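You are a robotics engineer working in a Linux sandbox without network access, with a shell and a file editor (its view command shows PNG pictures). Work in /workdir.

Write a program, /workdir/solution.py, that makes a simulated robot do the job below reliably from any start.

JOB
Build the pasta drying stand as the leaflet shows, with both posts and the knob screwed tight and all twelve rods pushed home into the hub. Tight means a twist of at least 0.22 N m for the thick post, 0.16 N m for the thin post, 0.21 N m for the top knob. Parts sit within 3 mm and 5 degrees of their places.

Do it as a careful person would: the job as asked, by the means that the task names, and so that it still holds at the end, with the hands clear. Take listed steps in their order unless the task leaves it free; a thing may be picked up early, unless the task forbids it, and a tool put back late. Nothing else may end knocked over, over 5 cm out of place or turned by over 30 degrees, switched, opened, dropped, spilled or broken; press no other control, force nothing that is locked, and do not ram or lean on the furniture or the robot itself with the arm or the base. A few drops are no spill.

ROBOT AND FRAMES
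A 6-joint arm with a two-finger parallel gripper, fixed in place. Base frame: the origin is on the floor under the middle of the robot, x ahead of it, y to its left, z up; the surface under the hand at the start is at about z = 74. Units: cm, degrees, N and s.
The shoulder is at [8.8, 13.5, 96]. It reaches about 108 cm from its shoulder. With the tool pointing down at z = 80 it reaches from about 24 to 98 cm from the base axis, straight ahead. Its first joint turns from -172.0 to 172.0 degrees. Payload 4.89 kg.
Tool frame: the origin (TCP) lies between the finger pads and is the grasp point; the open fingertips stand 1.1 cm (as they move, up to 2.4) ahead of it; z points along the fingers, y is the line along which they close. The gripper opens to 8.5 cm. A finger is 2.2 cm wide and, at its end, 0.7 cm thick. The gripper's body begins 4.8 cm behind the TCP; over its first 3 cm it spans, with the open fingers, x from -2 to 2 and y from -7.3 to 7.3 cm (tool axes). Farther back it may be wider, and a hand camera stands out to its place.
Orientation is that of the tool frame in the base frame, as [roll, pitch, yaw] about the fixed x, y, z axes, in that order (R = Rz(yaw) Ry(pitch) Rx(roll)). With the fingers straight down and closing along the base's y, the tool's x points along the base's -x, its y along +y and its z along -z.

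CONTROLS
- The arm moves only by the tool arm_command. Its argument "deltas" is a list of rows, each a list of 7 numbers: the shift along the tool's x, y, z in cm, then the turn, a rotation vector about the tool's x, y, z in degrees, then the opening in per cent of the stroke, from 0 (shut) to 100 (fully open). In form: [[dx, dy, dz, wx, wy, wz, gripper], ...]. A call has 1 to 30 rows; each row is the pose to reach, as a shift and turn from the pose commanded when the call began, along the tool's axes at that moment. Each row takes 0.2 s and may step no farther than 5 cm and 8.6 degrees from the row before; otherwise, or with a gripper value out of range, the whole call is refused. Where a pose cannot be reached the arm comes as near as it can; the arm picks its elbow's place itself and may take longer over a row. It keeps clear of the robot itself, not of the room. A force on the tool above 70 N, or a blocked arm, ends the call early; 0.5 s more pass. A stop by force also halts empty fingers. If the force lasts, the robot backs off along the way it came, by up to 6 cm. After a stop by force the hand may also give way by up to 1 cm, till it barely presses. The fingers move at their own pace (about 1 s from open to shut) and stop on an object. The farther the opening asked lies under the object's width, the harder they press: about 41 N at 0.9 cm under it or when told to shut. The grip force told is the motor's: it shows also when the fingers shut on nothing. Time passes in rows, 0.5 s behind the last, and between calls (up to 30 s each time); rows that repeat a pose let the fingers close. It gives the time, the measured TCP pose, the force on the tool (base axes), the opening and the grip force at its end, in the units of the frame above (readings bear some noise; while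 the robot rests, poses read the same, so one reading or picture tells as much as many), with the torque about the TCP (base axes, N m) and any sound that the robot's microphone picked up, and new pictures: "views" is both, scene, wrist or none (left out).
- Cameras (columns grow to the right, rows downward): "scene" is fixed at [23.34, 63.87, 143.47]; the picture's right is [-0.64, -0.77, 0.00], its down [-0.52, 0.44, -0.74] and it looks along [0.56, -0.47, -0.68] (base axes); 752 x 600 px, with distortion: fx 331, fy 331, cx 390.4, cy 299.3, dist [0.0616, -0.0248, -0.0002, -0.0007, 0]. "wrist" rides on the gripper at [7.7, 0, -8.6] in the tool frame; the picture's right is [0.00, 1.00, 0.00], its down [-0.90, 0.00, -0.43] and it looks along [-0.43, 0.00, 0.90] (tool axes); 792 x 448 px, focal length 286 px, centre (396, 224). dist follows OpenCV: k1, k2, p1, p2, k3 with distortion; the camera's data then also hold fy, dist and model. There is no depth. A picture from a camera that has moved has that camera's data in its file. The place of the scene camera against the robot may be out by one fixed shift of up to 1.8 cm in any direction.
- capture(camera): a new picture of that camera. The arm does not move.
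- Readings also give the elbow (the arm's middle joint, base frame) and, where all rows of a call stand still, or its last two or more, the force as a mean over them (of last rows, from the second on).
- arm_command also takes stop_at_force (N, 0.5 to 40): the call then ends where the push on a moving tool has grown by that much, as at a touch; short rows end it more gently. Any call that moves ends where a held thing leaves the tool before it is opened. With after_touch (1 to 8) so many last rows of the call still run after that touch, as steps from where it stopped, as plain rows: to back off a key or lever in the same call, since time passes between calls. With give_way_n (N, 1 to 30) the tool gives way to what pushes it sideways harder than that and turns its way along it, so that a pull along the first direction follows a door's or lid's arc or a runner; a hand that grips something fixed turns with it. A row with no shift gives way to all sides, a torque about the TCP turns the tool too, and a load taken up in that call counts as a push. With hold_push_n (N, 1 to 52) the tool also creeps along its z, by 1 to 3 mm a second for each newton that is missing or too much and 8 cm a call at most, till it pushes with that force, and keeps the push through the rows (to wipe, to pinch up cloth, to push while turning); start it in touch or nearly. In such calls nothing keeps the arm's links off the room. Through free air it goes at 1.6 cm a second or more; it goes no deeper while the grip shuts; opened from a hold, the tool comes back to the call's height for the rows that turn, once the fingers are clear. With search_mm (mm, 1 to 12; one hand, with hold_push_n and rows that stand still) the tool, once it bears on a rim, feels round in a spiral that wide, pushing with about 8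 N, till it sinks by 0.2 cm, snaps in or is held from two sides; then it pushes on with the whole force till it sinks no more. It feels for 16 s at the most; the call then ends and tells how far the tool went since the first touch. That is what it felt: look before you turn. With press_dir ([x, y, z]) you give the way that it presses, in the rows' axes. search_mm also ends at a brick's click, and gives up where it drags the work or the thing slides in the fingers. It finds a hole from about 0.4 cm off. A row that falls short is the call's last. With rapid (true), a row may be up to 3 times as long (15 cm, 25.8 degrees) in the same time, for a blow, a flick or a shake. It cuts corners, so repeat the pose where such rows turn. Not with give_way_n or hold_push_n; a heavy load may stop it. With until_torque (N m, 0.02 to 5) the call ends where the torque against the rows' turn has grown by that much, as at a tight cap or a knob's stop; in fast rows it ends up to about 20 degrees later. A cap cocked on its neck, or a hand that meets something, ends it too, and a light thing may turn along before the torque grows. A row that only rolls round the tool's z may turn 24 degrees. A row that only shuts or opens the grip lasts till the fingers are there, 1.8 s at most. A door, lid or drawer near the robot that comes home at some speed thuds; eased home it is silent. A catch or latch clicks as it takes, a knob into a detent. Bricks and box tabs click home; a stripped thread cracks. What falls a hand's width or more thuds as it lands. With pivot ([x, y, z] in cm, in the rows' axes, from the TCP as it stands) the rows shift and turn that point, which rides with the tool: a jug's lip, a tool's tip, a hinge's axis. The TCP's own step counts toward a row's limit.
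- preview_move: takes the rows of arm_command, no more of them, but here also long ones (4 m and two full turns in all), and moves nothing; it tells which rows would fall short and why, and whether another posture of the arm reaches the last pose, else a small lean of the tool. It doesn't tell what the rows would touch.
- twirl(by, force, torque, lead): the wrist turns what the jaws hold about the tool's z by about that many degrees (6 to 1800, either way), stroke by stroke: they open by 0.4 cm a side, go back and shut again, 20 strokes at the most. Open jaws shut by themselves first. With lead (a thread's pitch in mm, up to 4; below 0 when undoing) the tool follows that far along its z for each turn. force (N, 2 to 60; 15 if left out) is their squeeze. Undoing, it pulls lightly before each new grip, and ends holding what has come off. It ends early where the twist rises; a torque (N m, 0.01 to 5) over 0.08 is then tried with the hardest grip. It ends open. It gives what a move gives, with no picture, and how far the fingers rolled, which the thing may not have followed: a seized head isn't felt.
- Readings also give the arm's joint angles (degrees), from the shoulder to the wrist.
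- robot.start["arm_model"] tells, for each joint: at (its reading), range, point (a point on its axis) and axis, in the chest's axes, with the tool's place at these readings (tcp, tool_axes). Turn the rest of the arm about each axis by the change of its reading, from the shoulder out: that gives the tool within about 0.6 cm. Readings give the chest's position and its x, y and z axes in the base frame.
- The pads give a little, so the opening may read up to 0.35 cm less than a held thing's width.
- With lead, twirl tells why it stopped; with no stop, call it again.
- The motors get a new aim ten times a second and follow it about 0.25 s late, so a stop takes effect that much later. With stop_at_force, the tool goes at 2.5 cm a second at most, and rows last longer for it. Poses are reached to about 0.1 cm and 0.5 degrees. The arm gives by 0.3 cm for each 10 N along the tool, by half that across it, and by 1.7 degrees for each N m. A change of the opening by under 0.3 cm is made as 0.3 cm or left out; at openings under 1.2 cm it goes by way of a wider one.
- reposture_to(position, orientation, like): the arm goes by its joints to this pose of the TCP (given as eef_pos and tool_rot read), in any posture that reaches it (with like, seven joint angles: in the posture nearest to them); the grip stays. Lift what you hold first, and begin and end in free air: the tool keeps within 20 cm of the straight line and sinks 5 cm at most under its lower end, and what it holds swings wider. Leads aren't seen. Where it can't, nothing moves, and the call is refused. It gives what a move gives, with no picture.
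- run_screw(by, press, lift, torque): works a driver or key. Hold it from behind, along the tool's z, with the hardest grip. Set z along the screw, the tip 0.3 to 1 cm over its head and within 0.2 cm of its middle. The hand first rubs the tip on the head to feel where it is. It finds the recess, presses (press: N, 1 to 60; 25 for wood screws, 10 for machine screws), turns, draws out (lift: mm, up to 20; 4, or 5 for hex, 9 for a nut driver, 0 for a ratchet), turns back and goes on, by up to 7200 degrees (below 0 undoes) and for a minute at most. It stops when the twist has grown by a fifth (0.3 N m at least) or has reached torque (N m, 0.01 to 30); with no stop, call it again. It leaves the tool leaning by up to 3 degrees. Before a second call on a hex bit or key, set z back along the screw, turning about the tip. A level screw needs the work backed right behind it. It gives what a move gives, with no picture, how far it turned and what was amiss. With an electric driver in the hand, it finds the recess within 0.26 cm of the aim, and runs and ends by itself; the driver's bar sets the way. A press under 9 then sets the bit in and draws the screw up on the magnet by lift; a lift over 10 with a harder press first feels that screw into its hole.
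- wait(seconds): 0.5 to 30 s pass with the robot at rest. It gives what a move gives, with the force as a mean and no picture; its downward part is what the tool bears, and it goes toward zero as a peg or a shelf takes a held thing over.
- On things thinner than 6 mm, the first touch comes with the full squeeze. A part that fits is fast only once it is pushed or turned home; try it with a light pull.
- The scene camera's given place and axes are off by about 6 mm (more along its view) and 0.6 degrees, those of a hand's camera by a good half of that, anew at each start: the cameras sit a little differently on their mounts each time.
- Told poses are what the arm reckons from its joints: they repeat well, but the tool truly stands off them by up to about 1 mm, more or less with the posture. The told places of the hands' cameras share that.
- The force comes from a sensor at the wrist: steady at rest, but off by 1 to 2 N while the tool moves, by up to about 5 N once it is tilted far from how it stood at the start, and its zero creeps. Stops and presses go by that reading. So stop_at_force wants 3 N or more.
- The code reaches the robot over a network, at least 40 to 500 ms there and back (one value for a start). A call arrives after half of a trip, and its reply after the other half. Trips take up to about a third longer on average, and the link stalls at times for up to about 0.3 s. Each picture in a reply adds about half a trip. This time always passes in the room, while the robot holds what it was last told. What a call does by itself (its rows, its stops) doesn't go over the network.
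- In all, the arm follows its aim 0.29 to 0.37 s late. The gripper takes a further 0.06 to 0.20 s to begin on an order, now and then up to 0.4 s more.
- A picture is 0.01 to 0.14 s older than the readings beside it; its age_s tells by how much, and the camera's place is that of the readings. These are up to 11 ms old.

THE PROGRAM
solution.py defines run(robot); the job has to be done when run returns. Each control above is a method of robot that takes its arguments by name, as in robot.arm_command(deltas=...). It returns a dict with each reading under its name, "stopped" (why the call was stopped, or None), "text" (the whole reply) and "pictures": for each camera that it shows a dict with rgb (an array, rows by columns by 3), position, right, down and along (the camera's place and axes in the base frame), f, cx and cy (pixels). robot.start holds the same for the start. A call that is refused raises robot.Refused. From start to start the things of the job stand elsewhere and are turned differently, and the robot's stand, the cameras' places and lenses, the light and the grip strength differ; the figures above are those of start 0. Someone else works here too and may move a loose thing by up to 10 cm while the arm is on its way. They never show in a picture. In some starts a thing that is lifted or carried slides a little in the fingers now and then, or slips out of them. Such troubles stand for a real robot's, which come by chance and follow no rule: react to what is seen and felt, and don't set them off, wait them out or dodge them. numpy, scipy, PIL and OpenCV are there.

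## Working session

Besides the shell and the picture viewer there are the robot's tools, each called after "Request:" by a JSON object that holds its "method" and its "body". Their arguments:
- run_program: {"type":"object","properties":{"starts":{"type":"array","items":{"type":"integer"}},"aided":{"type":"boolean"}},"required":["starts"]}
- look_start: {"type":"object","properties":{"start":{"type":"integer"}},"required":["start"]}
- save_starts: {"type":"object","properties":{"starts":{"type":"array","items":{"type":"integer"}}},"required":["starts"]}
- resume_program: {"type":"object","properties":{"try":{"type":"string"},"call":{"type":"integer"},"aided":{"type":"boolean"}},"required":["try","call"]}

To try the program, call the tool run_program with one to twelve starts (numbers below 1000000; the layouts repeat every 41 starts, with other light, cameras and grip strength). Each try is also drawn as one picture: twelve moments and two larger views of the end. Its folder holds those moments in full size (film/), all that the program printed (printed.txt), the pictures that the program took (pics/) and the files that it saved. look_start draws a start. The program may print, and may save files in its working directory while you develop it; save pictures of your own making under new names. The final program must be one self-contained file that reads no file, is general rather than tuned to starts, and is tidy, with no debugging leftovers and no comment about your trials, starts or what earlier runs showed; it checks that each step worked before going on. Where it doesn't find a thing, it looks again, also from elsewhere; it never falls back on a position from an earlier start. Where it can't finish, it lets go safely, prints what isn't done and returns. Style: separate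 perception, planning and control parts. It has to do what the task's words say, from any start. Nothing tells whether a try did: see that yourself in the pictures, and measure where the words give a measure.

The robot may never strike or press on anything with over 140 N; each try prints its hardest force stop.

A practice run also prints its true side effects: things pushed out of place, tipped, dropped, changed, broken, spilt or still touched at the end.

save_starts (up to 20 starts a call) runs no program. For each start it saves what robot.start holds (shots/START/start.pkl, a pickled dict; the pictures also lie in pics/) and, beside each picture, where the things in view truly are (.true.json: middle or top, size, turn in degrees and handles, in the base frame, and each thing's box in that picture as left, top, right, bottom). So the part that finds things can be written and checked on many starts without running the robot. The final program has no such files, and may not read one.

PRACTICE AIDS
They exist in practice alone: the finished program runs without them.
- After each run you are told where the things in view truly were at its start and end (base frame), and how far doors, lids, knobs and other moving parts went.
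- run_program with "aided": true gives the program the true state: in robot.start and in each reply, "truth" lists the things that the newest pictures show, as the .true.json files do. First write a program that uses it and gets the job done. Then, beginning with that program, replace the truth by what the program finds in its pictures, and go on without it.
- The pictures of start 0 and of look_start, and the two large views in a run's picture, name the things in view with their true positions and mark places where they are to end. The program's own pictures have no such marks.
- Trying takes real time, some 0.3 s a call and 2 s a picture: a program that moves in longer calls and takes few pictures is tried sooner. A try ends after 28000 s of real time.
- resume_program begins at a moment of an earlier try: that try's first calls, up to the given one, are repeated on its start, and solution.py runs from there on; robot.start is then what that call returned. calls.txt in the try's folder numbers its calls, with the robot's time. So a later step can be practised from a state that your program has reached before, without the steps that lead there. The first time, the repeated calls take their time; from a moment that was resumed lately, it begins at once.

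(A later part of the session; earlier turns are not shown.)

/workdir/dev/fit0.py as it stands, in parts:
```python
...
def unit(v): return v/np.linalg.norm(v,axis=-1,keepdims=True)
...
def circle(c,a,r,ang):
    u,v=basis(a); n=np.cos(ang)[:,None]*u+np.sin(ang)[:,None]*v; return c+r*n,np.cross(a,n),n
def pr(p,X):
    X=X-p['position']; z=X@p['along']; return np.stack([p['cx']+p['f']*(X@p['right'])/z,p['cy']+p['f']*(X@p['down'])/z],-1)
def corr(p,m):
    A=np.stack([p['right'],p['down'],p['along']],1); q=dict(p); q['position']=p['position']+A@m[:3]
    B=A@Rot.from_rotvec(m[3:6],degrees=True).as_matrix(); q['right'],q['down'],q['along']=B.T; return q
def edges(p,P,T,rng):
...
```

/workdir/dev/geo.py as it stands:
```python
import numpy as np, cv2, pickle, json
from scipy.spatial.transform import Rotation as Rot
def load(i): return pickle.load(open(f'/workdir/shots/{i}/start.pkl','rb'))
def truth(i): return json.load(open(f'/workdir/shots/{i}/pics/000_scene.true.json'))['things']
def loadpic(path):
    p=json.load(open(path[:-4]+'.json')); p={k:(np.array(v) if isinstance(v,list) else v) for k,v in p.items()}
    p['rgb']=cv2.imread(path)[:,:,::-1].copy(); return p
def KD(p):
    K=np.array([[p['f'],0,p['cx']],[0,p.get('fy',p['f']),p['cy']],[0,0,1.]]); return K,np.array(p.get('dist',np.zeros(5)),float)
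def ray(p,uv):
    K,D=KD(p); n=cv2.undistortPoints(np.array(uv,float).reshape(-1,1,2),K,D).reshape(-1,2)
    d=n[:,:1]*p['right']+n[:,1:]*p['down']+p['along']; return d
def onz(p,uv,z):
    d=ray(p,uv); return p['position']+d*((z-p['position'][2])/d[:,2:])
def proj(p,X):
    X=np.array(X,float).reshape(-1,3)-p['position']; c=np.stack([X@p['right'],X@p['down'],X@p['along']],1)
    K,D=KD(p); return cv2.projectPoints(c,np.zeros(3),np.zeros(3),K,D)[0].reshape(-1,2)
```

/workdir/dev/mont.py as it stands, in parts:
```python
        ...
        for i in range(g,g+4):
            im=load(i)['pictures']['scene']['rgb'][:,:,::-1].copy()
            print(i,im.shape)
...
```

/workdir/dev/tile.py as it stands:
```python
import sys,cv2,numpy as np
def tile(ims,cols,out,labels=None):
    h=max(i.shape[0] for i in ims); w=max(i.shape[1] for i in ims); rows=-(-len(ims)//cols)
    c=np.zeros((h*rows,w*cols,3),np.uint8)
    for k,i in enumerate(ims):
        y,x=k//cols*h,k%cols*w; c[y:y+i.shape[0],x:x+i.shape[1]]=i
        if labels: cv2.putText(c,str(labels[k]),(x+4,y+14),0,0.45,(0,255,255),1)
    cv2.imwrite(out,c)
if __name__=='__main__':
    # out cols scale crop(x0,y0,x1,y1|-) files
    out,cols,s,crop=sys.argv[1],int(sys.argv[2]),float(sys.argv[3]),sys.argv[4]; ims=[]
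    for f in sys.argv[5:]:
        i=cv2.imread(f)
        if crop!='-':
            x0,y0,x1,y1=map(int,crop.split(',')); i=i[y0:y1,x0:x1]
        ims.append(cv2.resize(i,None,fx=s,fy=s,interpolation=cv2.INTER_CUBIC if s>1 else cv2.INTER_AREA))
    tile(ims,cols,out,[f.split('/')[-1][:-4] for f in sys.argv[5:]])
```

View /workdir/dev/a.png

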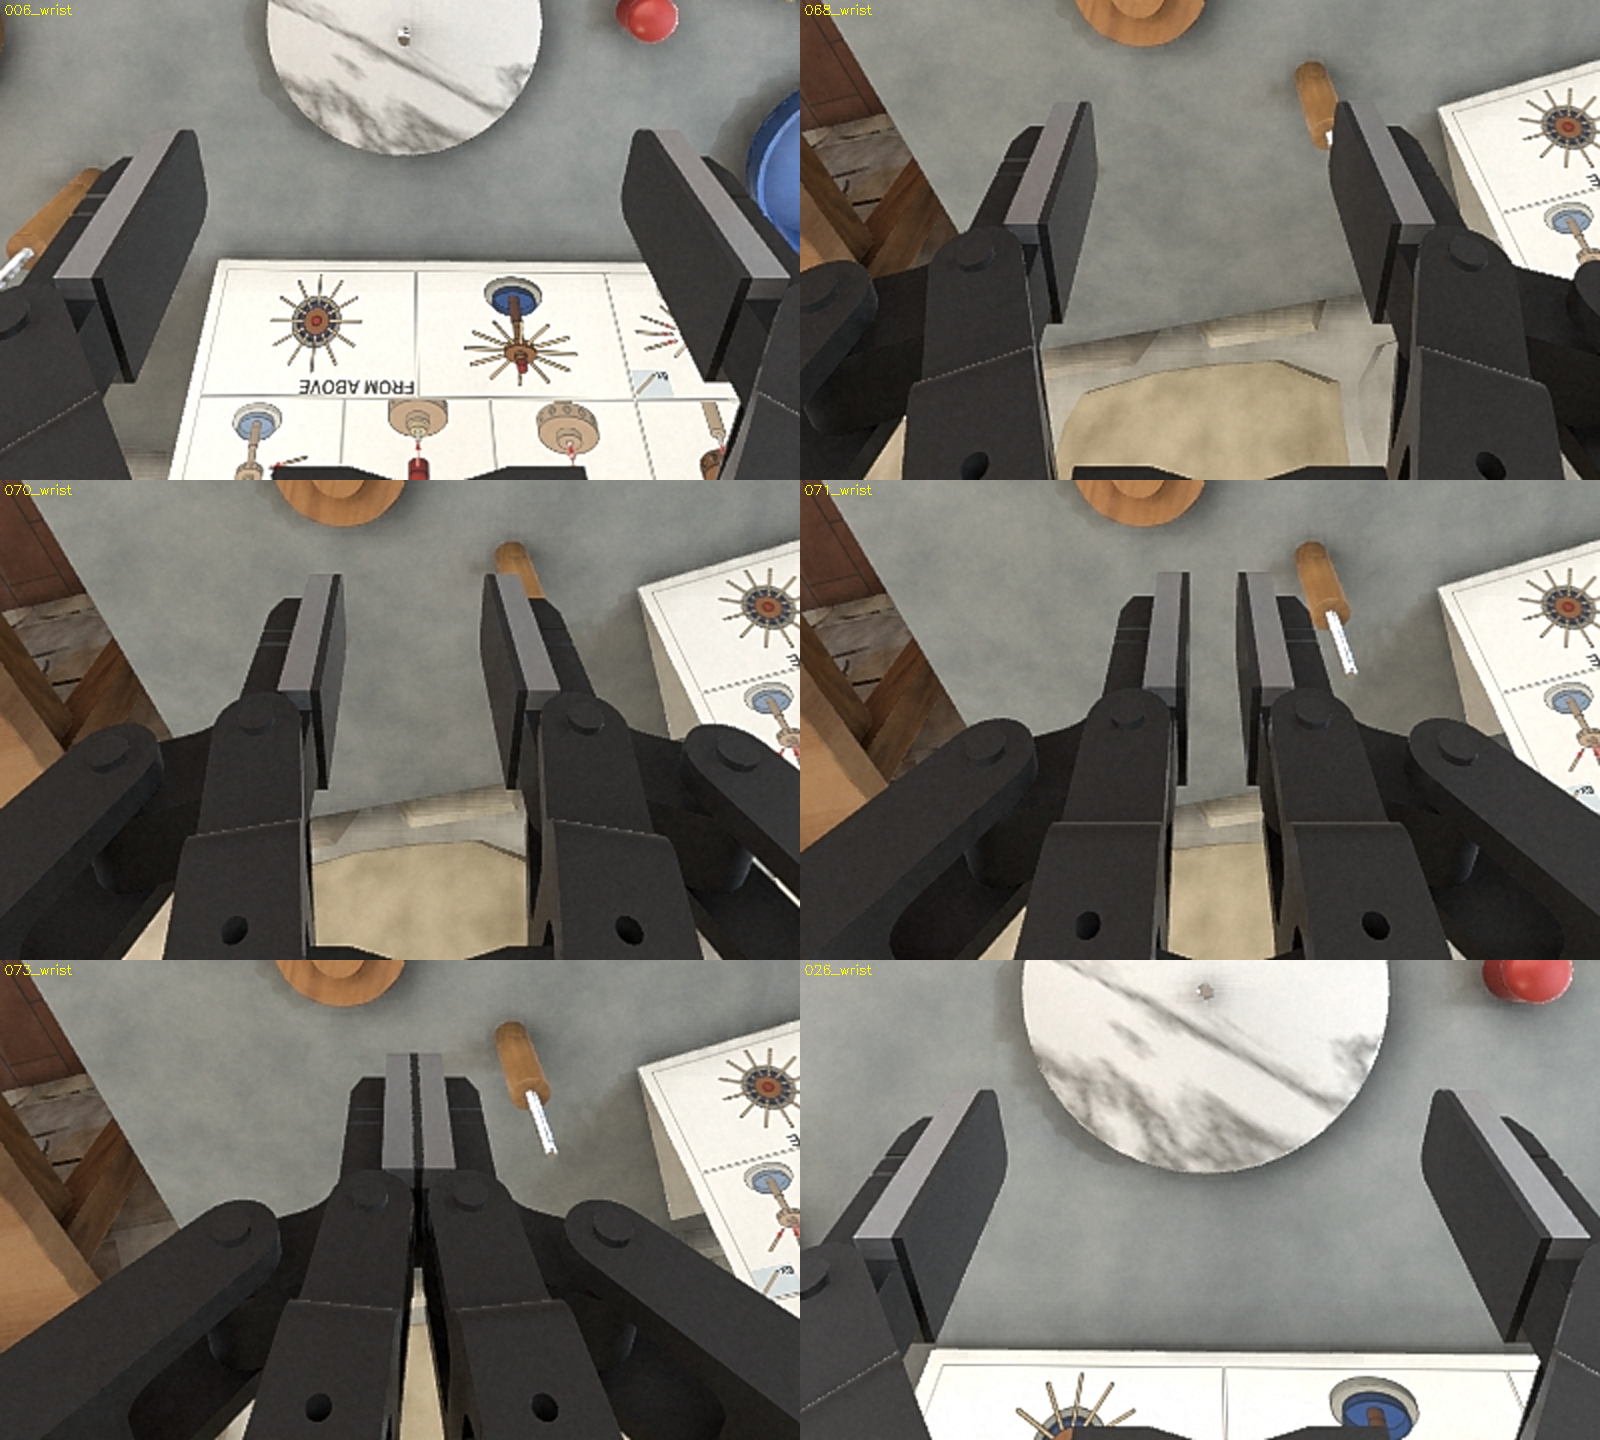

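View /workdir/dev/b.png

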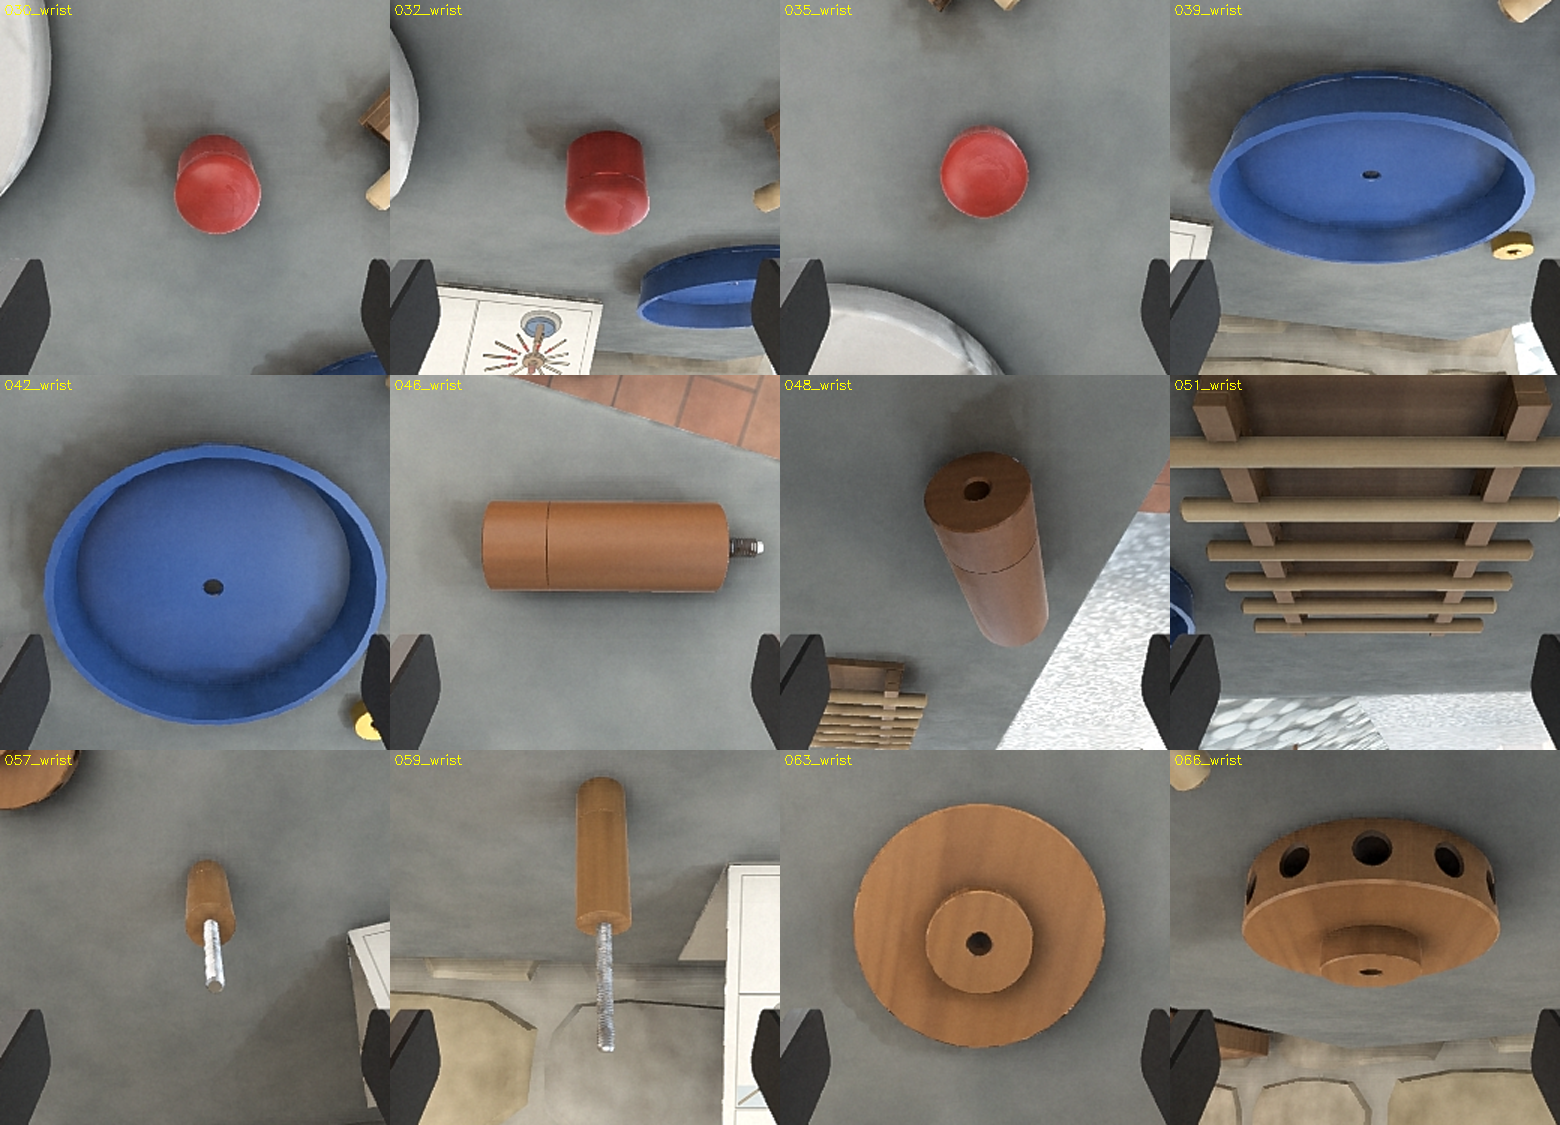

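```bash
cd /workdir/dev; cat > dims.py <<'E'
from fit0 import *
from tile import tile
M=np.array([-0.255,0.1,0.65,-0.05,0,0.0])
L=lambda r,n: corr(loadpic(f'/workdir/runs/00{r}_start4/pics/{n:03d}_wrist.png'),M)
Z=np.array([0,0,1.])
def cyl(eye,c,a,z0,z1,r,n=60,inner=False):
    ang=np.linspace(0,2*np.pi,n,endpoint=False); out=[]
    for z,s in((z0,-1),(z1,1)):
        P,T,N=circle(c+a*z,a,r,ang); side=((eye-P)*N).sum(1)>0; cap=((eye-P)@a)*s>0
        out.append((P,T,(side|cap) if inner else side!=cap))
    d=eye-c; d=d-a*(d@a); D=np.linalg.norm(d); u=d/D; v=np.cross(a,u); cs=min(r/D,1); 
    for s in(-1,1):
        P=c+r*(cs*u+s*np.sqrt(1-cs*cs)*v)+np.linspace(z0,z1,14)[1:-1,None]*a; out.append((P,np.tile(a,(12,1)),np.ones(12,bool)&(cs<1)))
    return [np.concatenate(x) for x in zip(*out)]
def fit(model,x,V,rngs=(8,5,3,2),name=''):
    x=np.array(x,float)
    for rng in rngs:
        obs=[]
        for p in V:
            P,T,ok=model(x,p['position']); e,n,g=edges(p,P[ok],T[ok],rng); obs.append((ok,e,n))
        res=lambda x: np.concatenate([((pr(p,model(x,p['position'])[0][ok])-e)*n).sum(1) for p,(ok,e,n) in zip(V,obs)])
        r=least_squares(res,x,loss='cauchy',f_scale=0.4); x=r.x
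    print(name,np.round(x,2),round(np.median(abs(r.fun)),2)); return x
def cat(*a): return [np.concatenate(x) for x in zip(*a)]
def ring(c,r,n=60):
    P,T,N=circle(np.array(c),Z,r,np.linspace(0,2*np.pi,n,endpoint=False)); return P,T,np.ones(n,bool)
if __name__=='__main__':
    fit(lambda x,e:cyl(e,np.array([x[0],x[1],74]),Z,x[4],x[2],x[3]),[73.1,-29.8,3.2,1.6,0],[L(5,30),L(5,32),L(5,35),L(4,25)],name='knob x y h r z0')
    fit(lambda x,e:cyl(e,np.array([x[0],x[1],74]),Z,0,x[2],x[3],inner=True),[104.4,-16.4,1,1.4],[L(4,45)],name='collar')
    def thick(x,e):
        a=np.array([np.cos(np.radians(x[2])),np.sin(np.radians(x[2])),0]); return cyl(e,np.array([x[0],x[1],x[5]]),a,-x[3]/2,x[3]/2,x[4])
    x=fit(thick,[51.4,-22.8,62,10,1.8,75.8],[L(5,46),L(5,48),L(4,27)],name='thick')
    p=L(5,46); print('stud tip',np.linalg.norm(onz(p,[(266+(764-390)/1.5,100+(548-375)/1.5)],75.8)[0,:2]-x[:2])-x[3]/2)
    x=fit(lambda x,e:cyl(e,np.array([x[0],x[1],74]),Z,x[4],x[2],x[3]),[57.9,-70.6,8,1.3,0],[L(5,57),L(5,59),L(4,32)],name='thin')
    fit(lambda y,e:cyl(e,np.array([x[0],x[1],74]),Z,8,y[0],y[1]),[14,.4],[L(5,57),L(5,59),L(4,32)],name='thin stud')
    for p,v in((L(5,59),100+(1051-750)/1.5),(L(4,32),70+(826-450)/1.5)):
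        zs=np.linspace(84,92,801); u=pr(p,np.array([[x[0],x[1],z] for z in zs])); print('stud top',zs[np.argmin(abs(u[:,1]-v))])
    V=[L(5,63),L(5,66),L(4,35),L(4,38)]
    x=fit(lambda x,e:ring([x[0],x[1],74+x[2]],x[3]),[41.8,-69.3,2.4,4.9],V,name='hub top')
    fit(lambda x,e:ring([x[0],x[1],74+x[2]],x[3]),[41.8,-69.3,3.6,2],V,(3,2),name='boss')
    fit(lambda x,e:ring([x[0],x[1],74+x[2]],x[3]),[41.8,-69.3,3.6,.45],V,(3,2),name='hole')
    V=[L(5,39),L(5,42),L(4,23)]
    fit(lambda x,e:ring([x[0],x[1],74+x[2]],x[3]),[92.9,-23.6,2.4,7.5],V,(3,2),name='dish rim')
    fit(lambda x,e:ring([x[0],x[1],74+x[2]],x[3]),[92.9,-23.6,2.4,7.1],V,(2,1),name='dish rim in')
    fit(lambda x,e:ring([x[0],x[1],74+x[2]],x[3]),[92.9,-23.6,.4,.45],V,(3,2),name='dish hole')
    fit(lambda x,e:ring([x[0],x[1],74+x[2]],x[3]),[92.9,-23.6,.4,6.6],V[1:],(3,2),name='dish floor')
    p=L(5,39); print('dish bottom r',np.linalg.norm(onz(p,[(266+(1370-1170)/1.5,100+71/1.5)],74)[0,:2]-[92.9,-23.6]))
    p=L(5,66); X=lambda u,v:(266+(u-1170)/1.5,100+(v-750)/1.5)
    for uv in [X(1372,849),X(1295,860),X(1449,859),X(1352,849),X(1392,849),X(1372,831),X(1372,866)]:
        d=ray(p,[uv])[0]; o=p['position']-[41.8,-69.3,74]; t=np.roots([d[:2]@d[:2],2*o[:2]@d[:2],o[:2]@o[:2]-4.9**2]).min(); q=o+t*d; print('hole az',np.degrees(np.arctan2(q[1],q[0])).round(1),q[2].round(2))
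    # leaflet
    def tri(obs):
        A=np.zeros((3,3)); b=np.zeros(3)
        for p,uv in obs:
            d=unit(ray(p,[uv])[0]); Q=np.eye(3)-np.outer(d,d); A+=Q; b+=Q@p['position']
        return np.linalg.solve(A,b)
    s=load(4)['pictures']['scene']
    br=onz(L(4,10),[(150+176/1.6,(766-640)/1.6)],74.1)[0]; bl=onz(L(4,13),[(150+640/1.6,(776-640)/1.6)],74.1)[0]
    tl=tri([(s,(458.5,70)),(L(4,6),(150+621/1.6,528/1.6))]); trr=tri([(s,(642.5,149.5)),(L(4,8),(150+185/1.6,522/1.6))])
    print(bl,br,tl,trr,np.linalg.norm(bl-br),np.linalg.norm(tl-bl),onz(s,[(576.5,254)],74))
    p=L(4,41); Y=lambda u,v:(220+(u-1050)/1.5,70+(v-900)/1.5)
    q=onz(p,[Y(1093,1025),Y(1543,1025),Y(1095,1045),Y(1136,1203),Y(1500,1203)],75.9)-[35.4,-52.7,0]; a=np.array([np.cos(np.radians(-55)),np.sin(np.radians(-55)),0]); print(q@a,q@np.cross(Z,a))
E
python3 dims.py
```

```text
knob x y h r z0 [ 73.24 -29.2    2.77   1.61   0.09] 0.38
collar [104.47 -16.49   0.89   1.39] 0.19
thick [ 50.98 -22.57  61.17   9.77   1.77  75.85] 0.57
stud tip 2.0451594098517214
thin [ 58.2  -70.01   8.47   1.38   0.08] 0.22
thin stud [13.95  0.33] 1.39
stud top 88.69
stud top 88.75
hub top [ 41.77 -69.29   2.31   4.98] 0.32
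boss [ 41.77 -69.29   3.54   1.99] 0.3
hole [ 41.76 -69.28   3.56   0.45] 0.24
dish rim [ 92.93 -23.61   2.41   7.47] 0.21
dish rim in [ 92.94 -23.61   2.41   7.05] 0.18
dish hole [ 92.9  -23.58   0.37   0.46] 0.28
dish floor [ 92.94 -23.61   0.39   6.57] 0.55
dish bottom r 6.802856118268556
hole az 105.2 1.2
hole az 135.2 1.16
hole az 74.8 1.13
hole az 112.3 1.17
hole az 98.0 1.18
hole az 105.1 0.54
hole az 105.2 1.81
[ 96.50812014 -34.58669674  74.1       ] [ 69.45016347 -67.36464481  74.1       ] [108.34187276 -44.63647024 100.26683888] [ 81.06425248 -77.1085931  100.21204516] 42.50325750544211 30.425961046863712 [[ 84.14458093 -79.57024738  74.        ]]
[-5.10771142 -5.0945943  -4.20227237  4.51371969  4.54641085] [-10.07429718  10.06974627 -10.18627105  -9.8925055    9.95976565]
```

```bash
cd /workdir; cat > dev/base.py <<'E'
import numpy as np, cv2, pickle
from scipy.spatial.transform import Rotation as Rot
Z=np.array([0,0,1.])
def unit(v):
    v=np.asarray(v,float); return v/np.linalg.norm(v)
def rpy(a): return Rot.from_euler('xyz',a,degrees=True).as_matrix()
def rv(v): return Rot.from_rotvec(np.asarray(v,float),degrees=True).as_matrix()
def rvec(R): return Rot.from_matrix(R).as_rotvec(degrees=True)
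def hd(a): return np.array([np.cos(np.radians(a)),np.sin(np.radians(a)),0])
def down(yaw,tilt=0):
    return rv([0,0,yaw])@rv([0,-tilt,0])@np.diag([-1.,1,-1])
CAM=np.array([7.7,0,-8.6])
class Arm:
    def __init__(s,robot,g=8.5):
        s.r=robot; s.last=robot.start; s.g=g
    @property
    def p(s): return np.array(s.last['eef_pos'])
    @property
    def R(s): return rpy(s.last['tool_rot'])
    def show(s,tag=''):
        l=s.last; print(tag,l['clock'],l['eef_pos'],l['tool_rot'],'F',l['force'],'T',l['torque'],'g',l['grip_width'],l['grasp_force'],'j',l['joint angles'][6],l['stopped'] or '',
          [x for x in l['text'].split('\n') if x.split(':')[0] not in('clock','eef_pos','tool_rot','force','torque','grip_width','grasp_force','joint angles','elbow','chest position','chest axes')])
    def go(s,p=None,R=None,g=None,step=4.,turn=8.,views='none',hold=0,**kw):
        p0,R0=s.p,s.R
        p=p0 if p is None else np.array(p,float); R=R0 if R is None else R
        if g is not None: s.g=g
        n=int(max(1,np.ceil(np.linalg.norm(p-p0)/step),np.ceil(np.linalg.norm(rvec(R0.T@R))/turn)))
        w=rvec(R0.T@R); P=[(p0+(p-p0)*i/n,R0@rv(w*i/n)) for i in range(1,n+1)]+[(p,R)]*hold
        for k in range(0,len(P),30):
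            c=P[k:k+30]
            rows=[[*map(float,R0.T@(a-p0)),*map(float,rvec(R0.T@b)),float(s.g/8.5*100)] for a,b in c]
            s.last=s.r.arm_command(deltas=rows,views=views if k+30>=len(P) else 'none',**kw)
            if s.last['stopped']: break
            p0,R0=c[-1]
        return s.last
    def look(s,target,dist,yaw,tilt):
        R=down(yaw,tilt); a=R@np.array([-0.4323,0,0.9018])
        c=np.array(target)-a*dist
        return s.go(c-R@CAM,R,hold=2,views='wrist')
E
cat dev/base.py > solution.py; cat >> solution.py <<'E'
def run(robot):
    a=Arm(robot)
    D=np.array([92.93,-23.61,74]); F=np.array([63.4,-42.94,76.2])
    az=-15; u=hd(az)
    R=down(az-90)@rv([12.5,0,0])
    if R[:,2]@u<0: R=down(az-90)@rv([-12.5,0,0])
    tip=D-u*6.93+Z*0.8; p=tip-R[:,2]*2.4
    a.go(p-R[:,2]*8,R,g=2.2,hold=2,views='wrist'); a.show('pre')
    a.go(p,R,step=1.5,stop_at_force=6,hold=1,views='wrist'); a.show('at')
    a.go(g=0,hold=3,views='wrist'); a.show('shut')
    a.go(p+Z*10,R,step=2,hold=2,views='wrist'); a.show('lift')
    Q=rv([0,0,-22]); R2=Q@R; off=Q@(p-D)
    a.go(F+off+Z*8,R2,hold=2); a.show('over')
    a.go(F+off+Z*2.8,R2,hold=2); a.go(F+off+Z*2.8,R2,hold=1,views='both'); a.show('over')
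    print(F+off)
E
```

```text
(no output)
```

Request:
{"method": "run_program", "body": {"starts": [4]}}

```text
start 4: the program ran to its end; ended at 19 s after 7 calls; force stops 0; side effects: ps dish is still touched; picture: runs/006_start4/film.png
truly, at the start (base frame, cm): marble foot middle [63.4, -42.9, 76.2], turned -74.0 degrees; flour dish middle [92.9, -23.6, 75.2], turned -135.0 degrees; rod hub middle [41.8, -69.3, 75.8], turned -75.0 degrees; brass collar middle [104.4, -16.4, 74.5], turned -53.0 degrees; drying rod middle [83.5, -7.5, 76.1], turned -52.0 degrees; drying rod middle [80.9, -9.5, 76.1], turned -52.0 degrees; drying rod middle [78.4, -11.5, 76.1], turned -52.0 degrees; drying rod middle [75.9, -13.4, 76.1], turned -52.0 degrees; drying rod middle [73.4, -15.4, 76.1], turned -52.0 degrees; drying rod middle [70.8, -17.4, 76.1], turned -52.0 degrees; drying rod middle [41.9, -48.1, 76.1], turned -55.0 degrees; drying rod middle [39.3, -49.9, 76.1], turned -55.0 degrees; drying rod middle [36.7, -51.8, 76.1], turned -55.0 degrees; drying rod middle [34.1, -53.6, 76.1], turned -55.0 degrees; drying rod middle [31.5, -55.5, 76.1], turned -55.0 degrees; drying rod middle [28.9, -57.3, 76.1], turned -55.0 degrees
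truly, at the end (base frame, cm): marble foot middle [63.4, -42.9, 76.2], turned -74.0 degrees; flour dish middle [63.2, -43.2, 80.3], turned -160.0 degrees; rod hub middle [41.8, -69.3, 75.8], turned -75.0 degrees; drying rod middle [70.8, -17.4, 76.1], turned -52.0 degrees; drying rod middle [41.9, -48.1, 76.1], turned -55.0 degrees; drying rod middle [39.3, -49.9, 76.1], turned -55.0 degrees; drying rod middle [36.7, -51.8, 76.1], turned -55.0 degrees; drying rod middle [34.1, -53.6, 76.1], turned -55.0 degrees; drying rod middle [31.5, -55.5, 76.1], turned -55.0 degrees; drying rod middle [28.9, -57.3, 76.1], turned -55.0 degrees; thick post middle [51.6, -21.4, 75.8], turned 61.0 degrees; thin post middle [58.3, -70.0, 81.3], turned -100.0 degrees; rod rest middle [35.4, -52.7, 75.1], turned -145.0 degrees; rod rest middle [77.1, -12.5, 75.1], turned -142.0 degrees; leaflet middle [90.1, -56.9, 87.3], turned -130.0 degrees
pre 4.0 [84.07, -21.25, 84.97] [167.4, -0.1, 75.1] F [0.6, 0.7, -0.2] T [-0.12, 0.08, -0.02] g 2.23 0.1 j 79.7  ['mean force: [1.1, 0.27, -0.26]', "joints allow a turn about the tool's z of: [90.0, -250.0]"]
at 8.2 [85.68, -21.7, 77.17] [167.4, 0.0, 75.2] F [0.2, 0.5, -0.1] T [-0.08, 0.02, 0.0] g 2.23 0.0 j 79.8  ["joints allow a turn about the tool's z of: [90.0, -250.0]"]
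shut 10.5 [85.67, -21.68, 77.17] [167.6, -0.1, 74.7] F [0.4, 0.6, 0.1] T [-0.01, 0.16, 0.0] g 0.47 24.8 j 80.4  ['mean force: [0.46, 0.54, 0.23]', "joints allow a turn about the tool's z of: [90.0, -250.0]"]
lift 12.7 [85.75, -21.63, 87.11] [167.6, 0.4, 75.2] F [0.8, 0.2, -2.2] T [-0.02, 0.15, -0.01] g 0.47 25.5 j 79.9  ['mean force: [0.7, 0.32, -1.88]', "joints allow a turn about the tool's z of: [90.0, -250.0]"]
over 15.8 [57.42, -38.44, 87.27] [167.6, -0.2, 52.9] F [0.9, 0.5, -1.7] T [0.0, 0.18, -0.03] g 0.47 25.4 j 77.5  ['mean force: [0.21, 0.39, -1.42]', "joints allow a turn about the tool's z of: [90.0, -250.0]"]
over 18.6 [57.53, -38.5, 82.11] [167.4, 0.1, 52.9] F [0.7, 0.4, -0.9] T [0.02, 0.17, 0.0] g 0.47 25.4 j 77.6  ["joints allow a turn about the tool's z of: [90.0, -250.0]"]
[ 57.45060065 -38.45680602  79.34311042]
```

```bash
cd /workdir; F=(runs/006_start4/pics/*wrist.png); python3 dev/tile.py dev/a.png 2 1 - ${F[@]:2:4}
```

```text
(no output)
```

View /workdir/dev/a.png

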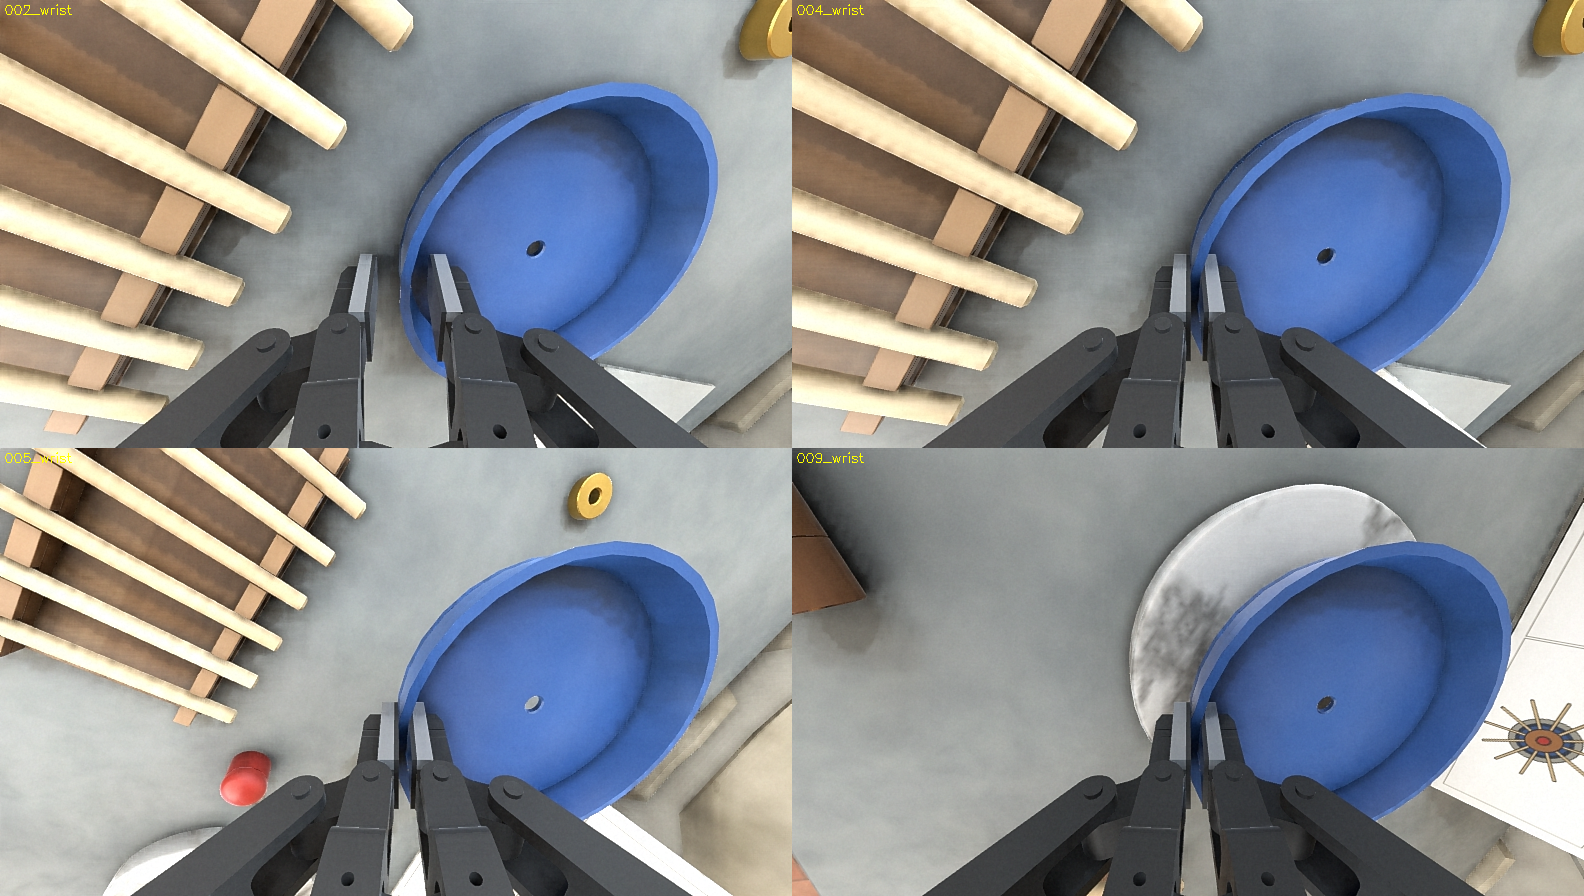

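```bash
cd /workdir; cat runs/006_start4/calls.txt; cat dev/base.py > solution.py; cat >> solution.py <<'E'
seen={}
def tr(l,*names):
    for t in l.get('truth',[]):
        if t['name'] not in seen: seen[t['name']]=1; print('   ',{k:v for k,v in t.items() if k!='box'})
        elif t['name'] in names: print('   ',t['name'],t['centre'],t['yaw'],t['tilt'])
def run(robot):
    a=Arm(robot,0)
    p=a.p+[0.2,0.26,0]; R=a.R
    a.go(p,R,hold=1); a.show('over')
    a.go(p-Z*3.3,R,step=0.3,stop_at_force=4,views='wrist'); a.show('down'); tr(a.last)
    a.go(g=2.0,hold=3,views='wrist'); a.show('open'); tr(a.last,'flour dish')
    a.go(a.p-a.R[:,2]*8); 
    a.go([55,-30,100],down(-30),g=8.5)
    a.look([51.4,-22.8,75.8],18,-29,-20); tr(a.last,'flour dish','thick post')
    a.look([73.1,-29.8,75.5],18,-15,0); tr(a.last,'top knob')
    a.go([55,-50,108],down(-39),views='both'); tr(a.last)
E
```

```text
1 4.0 s arm_command
2 8.2 s arm_command
3 10.5 s arm_command
4 12.7 s arm_command
5 15.8 s arm_command
6 17.4 s arm_command
7 18.6 s arm_command
```

Request:
{"method": "resume_program", "body": {"try": "runs/006_start4", "call": 7, "aided": true}}

```text
start 4: the program ran to its end; ended at 37 s after 8 calls; force stops 0; side effects: none; picture: runs/007_start4/film.png
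truly, at the start (base frame, cm): marble foot middle [63.4, -42.9, 76.2], turned -74.0 degrees; flour dish middle [92.9, -23.6, 75.2], turned -135.0 degrees; rod hub middle [41.8, -69.3, 75.8], turned -75.0 degrees; brass collar middle [104.4, -16.4, 74.5], turned -53.0 degrees; drying rod middle [83.5, -7.5, 76.1], turned -52.0 degrees; drying rod middle [80.9, -9.5, 76.1], turned -52.0 degrees; drying rod middle [78.4, -11.5, 76.1], turned -52.0 degrees; drying rod middle [75.9, -13.4, 76.1], turned -52.0 degrees; drying rod middle [73.4, -15.4, 76.1], turned -52.0 degrees; drying rod middle [70.8, -17.4, 76.1], turned -52.0 degrees; drying rod middle [41.9, -48.1, 76.1], turned -55.0 degrees; drying rod middle [39.3, -49.9, 76.1], turned -55.0 degrees; drying rod middle [36.7, -51.8, 76.1], turned -55.0 degrees; drying rod middle [34.1, -53.6, 76.1], turned -55.0 degrees; drying rod middle [31.5, -55.5, 76.1], turned -55.0 degrees; drying rod middle [28.9, -57.3, 76.1], turned -55.0 degrees
truly, at the end (base frame, cm): marble foot middle [63.4, -42.9, 76.2], turned -74.0 degrees; flour dish middle [63.4, -42.9, 77.4], turned -160.0 degrees; rod hub middle [41.8, -69.3, 75.8], turned -75.0 degrees; brass collar middle [104.4, -16.4, 74.5], turned -53.0 degrees; drying rod middle [83.5, -7.5, 76.1], turned -52.0 degrees; drying rod middle [80.9, -9.5, 76.1], turned -52.0 degrees; drying rod middle [78.4, -11.5, 76.1], turned -52.0 degrees; drying rod middle [75.9, -13.4, 76.1], turned -52.0 degrees; drying rod middle [73.4, -15.4, 76.1], turned -52.0 degrees; drying rod middle [70.8, -17.4, 76.1], turned -52.0 degrees; drying rod middle [41.9, -48.1, 76.1], turned -55.0 degrees; drying rod middle [39.3, -49.9, 76.1], turned -55.0 degrees; drying rod middle [36.7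, -51.8, 76.1], turned -55.0 degrees; drying rod middle [34.1, -53.6, 76.1], turned -55.0 degrees; drying rod middle [31.5, -55.5, 76.1], turned -55.0 degrees; drying rod middle [28.9, -57.3, 76.1], turned -55.0 degrees
over 19.9 [57.62, -38.2, 82.14] [167.4, 0.1, 52.9] F [0.4, 0.0, -1.3] T [0.05, 0.11, 0.01] g 0.47 25.4 j 77.9  ["joints allow a turn about the tool's z of: [90.0, -250.0]"]
down 23.0 [57.71, -38.19, 79.34] [167.4, 0.1, 52.9] F [0.3, 0.5, 0.2] T [0.04, 0.14, 0.02] g 0.47 25.7 j 77.9 stopped in row 12: the force on the tool changed by as much as was asked; the commanded pose now lies on the row's line, as far along as the tool got ["joints allow a turn about the tool's z of: [90.0, -250.0]", "stopped in row 12: the force on the tool changed by as much as was asked; the commanded pose now lies on the row's line, as far along as the tool got"]
    {'name': 'marble foot', 'centre': [63.4, -42.9, 76.2], 'size': [19.0, 19.0, 4.4], 'yaw': -74.0, 'tilt': 0, 'foot_top_z': [74.0, 78.4]}
    {'name': 'flour dish', 'centre': [63.4, -42.9, 77.6], 'size': [15.0, 15.0, 2.4], 'yaw': -160.0, 'tilt': 1, 'foot_top_z': [76.1, 79.0]}
    {'name': 'rod hub', 'centre': [41.8, -69.3, 75.8], 'size': [9.8, 9.8, 3.6], 'yaw': -75.0, 'tilt': 0, 'foot_top_z': [74.0, 77.6]}
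    {'name': 'drying rod', 'centre': [70.8, -17.4, 76.1], 'size': [15.0, 1.0, 1.0], 'yaw': -52.0, 'tilt': 0, 'foot_top_z': [75.6, 76.6]}
    {'name': 'thick post', 'centre': [51.6, -21.4, 75.8], 'size': [3.6, 3.6, 10.8], 'yaw': 61.0, 'tilt': 90, 'foot_top_z': [74.0, 77.6]}
    {'name': 'thin post', 'centre': [58.3, -70.0, 81.3], 'size': [2.8, 2.8, 14.7], 'yaw': -100.0, 'tilt': 0, 'foot_top_z': [74.0, 88.7]}
    {'name': 'rod rest', 'centre': [35.4, -52.7, 75.1], 'size': [20.0, 11.0, 2.2], 'yaw': -145.0, 'tilt': 0, 'foot_top_z': [74.0, 76.2]}
    {'name': 'leaflet', 'centre': [90.1, -56.9, 87.3], 'size': [42.0, 19.3, 26.5], 'yaw': -130.0, 'tilt': 0, 'foot_top_z': [74.0, 100.5]}
open 24.9 [57.71, -38.2, 79.35] [167.5, 0.1, 53.4] F [0.2, 0.0, -0.5] T [0.0, 0.0, 0.03] g 2.01 0.1 j 77.4  ['mean force: [0.53, 0.09, -0.27]', "joints allow a turn about the tool's z of: [90.0, -250.0]"]
    flour dish [63.4, -42.9, 77.4] -160.0 0
    flour dish [63.4, -42.9, 77.4] -160.0 0
    thick post [51.6, -21.4, 75.8] 61.0 90
    {'name': 'brass collar', 'centre': [104.4, -16.4, 74.5], 'size': [2.8, 2.8, 1.0], 'yaw': -53.0, 'tilt': 0, 'foot_top_z': [74.0, 75.0]}
```

```bash
cd /workdir; cat runs/007_start4/calls.txt | tail -4; cat >> dev/base.py <<'E'
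seen={}
def tr(l,*names):
    for t in l.get('truth',[]):
        if t['name'] in names or ('new' in names and t['name'] not in('marble foot','flour dish','rod hub','drying rod','thick post','thin post','rod rest','leaflet','brass collar')): print('   ',t['name'],t['centre'],t['size'],t['yaw'],t['tilt'])
E
cat dev/base.py > solution.py; cat >> solution.py <<'E'
def run(robot):
    a=Arm(robot,8.5); F=np.array([63.4,-42.94,76.2])
    C=np.array([51.16,-22.19,75.8]); G=C+hd(61)*2.0
    R=down(61,-45); p=G-R[:,2]*1.35
    a.go([52,-22,100],down(0)); a.go(p-R[:,2]*8,R,g=5.5,hold=1); a.show('pre')
    a.go(p,R,step=1.5,stop_at_force=6,views='wrist'); a.show('at')
    a.go(g=0,hold=3,views='both'); a.show('shut')
    a.go(p+Z*14,R,step=3)
    R=down(-28,45); p=np.array([52,-22,74+6.5])-R[:,2]*1.35
    a.go(p+Z*8,R); a.go(p+Z*1,R,hold=1,views='both'); a.show('above'); tr(a.last,'thick post')
    a.go(p-Z*0.6,R,step=0.3,stop_at_force=4); a.show('set')
    a.go(g=5.5,hold=3); a.go(a.p-R[:,2]*3+Z*7,R,g=6.0)
    a.look([52,-22,80],22,-28,0); tr(a.last,'thick post')
    c=[t for t in a.last['truth'] if t['name']=='thick post'][0]['centre']
    R=down(-28); p=np.array([c[0],c[1],74+9-0.6])
    a.go(p+Z*6,R,hold=1); a.go(p,R,step=1.5,stop_at_force=6); a.go(g=0,hold=3,views='wrist'); a.show('grip')
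    a.go(p+Z*9,R); R=down(-39); p=np.array([F[0],F[1],76.6+9-0.6])
    a.go(p+Z*6,R); a.go(p+Z*2.4,R,hold=1);a.go(p+Z*2.4,R,hold=1,views='both'); a.show('over'); tr(a.last,'thick post')
    a.go(p,R,step=0.25,stop_at_force=4,views='wrist'); a.show('touch'); tr(a.last,'thick post')
E
```

```text
12 29.5 s arm_command
13 31.7 s arm_command
14 34.1 s arm_command
15 37.0 s arm_command
```

Request:
{"method": "resume_program", "body": {"try": "runs/007_start4", "call": 14, "aided": true}}

```text
start 4: the program crashed; ended at 61 s after 11 calls; force stops 0; side effects: none; picture: runs/008_start4/film.png
truly, at the start (base frame, cm): marble foot middle [63.4, -42.9, 76.2], turned -74.0 degrees; flour dish middle [92.9, -23.6, 75.2], turned -135.0 degrees; rod hub middle [41.8, -69.3, 75.8], turned -75.0 degrees; brass collar middle [104.4, -16.4, 74.5], turned -53.0 degrees; drying rod middle [83.5, -7.5, 76.1], turned -52.0 degrees; drying rod middle [80.9, -9.5, 76.1], turned -52.0 degrees; drying rod middle [78.4, -11.5, 76.1], turned -52.0 degrees; drying rod middle [75.9, -13.4, 76.1], turned -52.0 degrees; drying rod middle [73.4, -15.4, 76.1], turned -52.0 degrees; drying rod middle [70.8, -17.4, 76.1], turned -52.0 degrees; drying rod middle [41.9, -48.1, 76.1], turned -55.0 degrees; drying rod middle [39.3, -49.9, 76.1], turned -55.0 degrees; drying rod middle [36.7, -51.8, 76.1], turned -55.0 degrees; drying rod middle [34.1, -53.6, 76.1], turned -55.0 degrees; drying rod middle [31.5, -55.5, 76.1], turned -55.0 degrees; drying rod middle [28.9, -57.3, 76.1], turned -55.0 degrees
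truly, at the end (base frame, cm): marble foot middle [63.4, -42.9, 76.2], turned -74.0 degrees; flour dish middle [63.4, -42.9, 77.4], turned -160.0 degrees; rod hub middle [41.8, -69.3, 75.8], turned -75.0 degrees; brass collar middle [104.4, -16.4, 74.5], turned -53.0 degrees; drying rod middle [83.5, -7.5, 76.1], turned -52.0 degrees; drying rod middle [80.9, -9.5, 76.1], turned -52.0 degrees; drying rod middle [78.4, -11.5, 76.1], turned -52.0 degrees; drying rod middle [75.9, -13.4, 76.1], turned -52.0 degrees; drying rod middle [73.4, -15.4, 76.1], turned -52.0 degrees; drying rod middle [70.8, -17.4, 76.1], turned -52.0 degrees; drying rod middle [41.9, -48.1, 76.1], turned -55.0 degrees; drying rod middle [39.3, -49.9, 76.1], turned -55.0 degrees; drying rod middle [36.7, -51.8, 76.1], turned -55.0 degrees; drying rod middle [34.1, -53.6, 76.1], turned -55.0 degrees; drying rod middle [31.5, -55.5, 76.1], turned -55.0 degrees; drying rod middle [28.9, -57.3, 76.1], turned -55.0 degrees
pre 39.6 [55.31, -14.7, 82.49] [179.9, -45.5, -118.9] F [-2.1, 0.2, 0.9] T [0.15, -0.32, 0.2] g 5.52 0.0 j -67.8  ["joints allow a turn about the tool's z of: [240.0, -100.0]"]
at 43.6 [52.59, -19.62, 76.65] [179.8, -44.7, -119.0] F [-2.0, 0.5, 0.9] T [0.13, -0.29, 0.2] g 5.52 0.1 j -76.0  ["joints allow a turn about the tool's z of: [250.0, -100.0]"]
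shut 45.8 [52.6, -19.61, 76.67] [179.9, -44.7, -119.0] F [-1.6, 1.0, 0.7] T [0.09, -0.26, 0.19] g 3.6 28.1 j -76.0  ['mean force: [-1.75, 0.46, 1.08]', "joints allow a turn about the tool's z of: [250.0, -100.0]"]
above 52.9 [51.16, -21.43, 82.44] [179.9, 45.0, 151.6] F [1.3, 0.7, -0.8] T [-0.05, 0.09, -0.08] g 3.6 27.7 j -14.1  ["joints allow a turn about the tool's z of: [190.0, -160.0]"]
set 54.9 [51.15, -21.59, 81.45] [179.9, 45.0, 152.2] F [1.6, 0.2, 0.5] T [-0.04, 0.08, -0.06] g 3.6 27.7 j -14.9 stopped in row 6: the force on the tool changed by as much as was asked; the commanded pose now lies on the row's line, as far along as the tool got ["joints allow a turn about the tool's z of: [190.0, -160.0]", "stopped in row 6: the force on the tool changed by as much as was asked; the commanded pose now lies on the row's line, as far along as the tool got"]
Traceback (most recent call last):
  File "solution.py", line 57, in run
    c=[t for t in a.last['truth'] if t['name']=='thick post'][0]['centre']
      ~~~~~~~~~~~~~~~~~~~~~~~~~~~~~~~~~~~~~~~~~~~~~~~~~~~~~~~^^^
IndexError: list index out of range
```

```bash
cd /workdir; ls runs/008_start4/pics/*.png; cat runs/008_start4/calls.txt | tail -3; F=(runs/008_start4/pics/*wrist.png); python3 dev/tile.py dev/a.png 2 0.8 - ${F[@]: -4}
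```

```text
runs/008_start4/pics/021_wrist.png
runs/008_start4/pics/025_wrist.png
runs/008_start4/pics/027_scene.png
runs/008_start4/pics/027_wrist.png
runs/008_start4/pics/031_scene.png
runs/008_start4/pics/031_wrist.png
runs/008_start4/pics/036_wrist.png
23 56.9 s arm_command
24 58.4 s arm_command
25 60.8 s arm_command
```

View /workdir/dev/a.png

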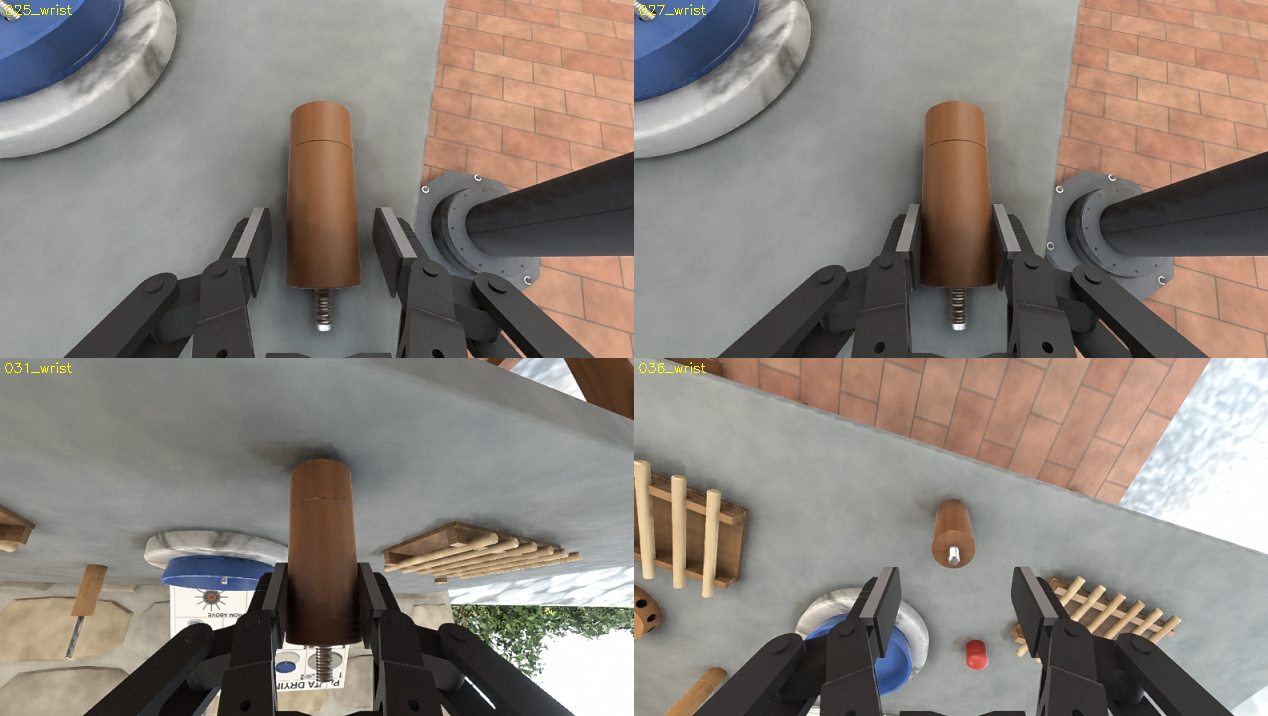

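```bash
cd /workdir; cat dev/base.py > solution.py; cat >> solution.py <<'E'
def run(robot):
    a=Arm(robot,6); F=np.array([63.4,-42.94,76.2])
    c=[51.99,-22.03]
    R=down(-28); p=np.array([c[0],c[1],74+9-0.3])
    a.go(p+Z*6,R,hold=1); a.go(p,R,step=1.5,stop_at_force=6); a.go(g=0,hold=3,views='wrist'); a.show('grip')
    a.go(p+Z*9,R); R=down(-39); p=np.array([F[0],F[1],76.6+9-0.3])
    a.go(p+Z*6,R); a.go(p+Z*2.4,R,hold=1);a.go(p+Z*2.4,R,hold=1,views='both'); a.show('over'); tr(a.last,'thick post')
    a.go(p,R,step=0.25,stop_at_force=4,views='wrist'); a.show('touch'); tr(a.last,'thick post')
    a.go(hold=10,hold_push_n=8,search_mm=3); a.show('search')
    for i in range(3):
        a.last=robot.twirl(by=720,force=25,torque=0.3,lead=1.25); a.show('twirl'); print([k for k in a.last])
E
```

```text
(no output)
```

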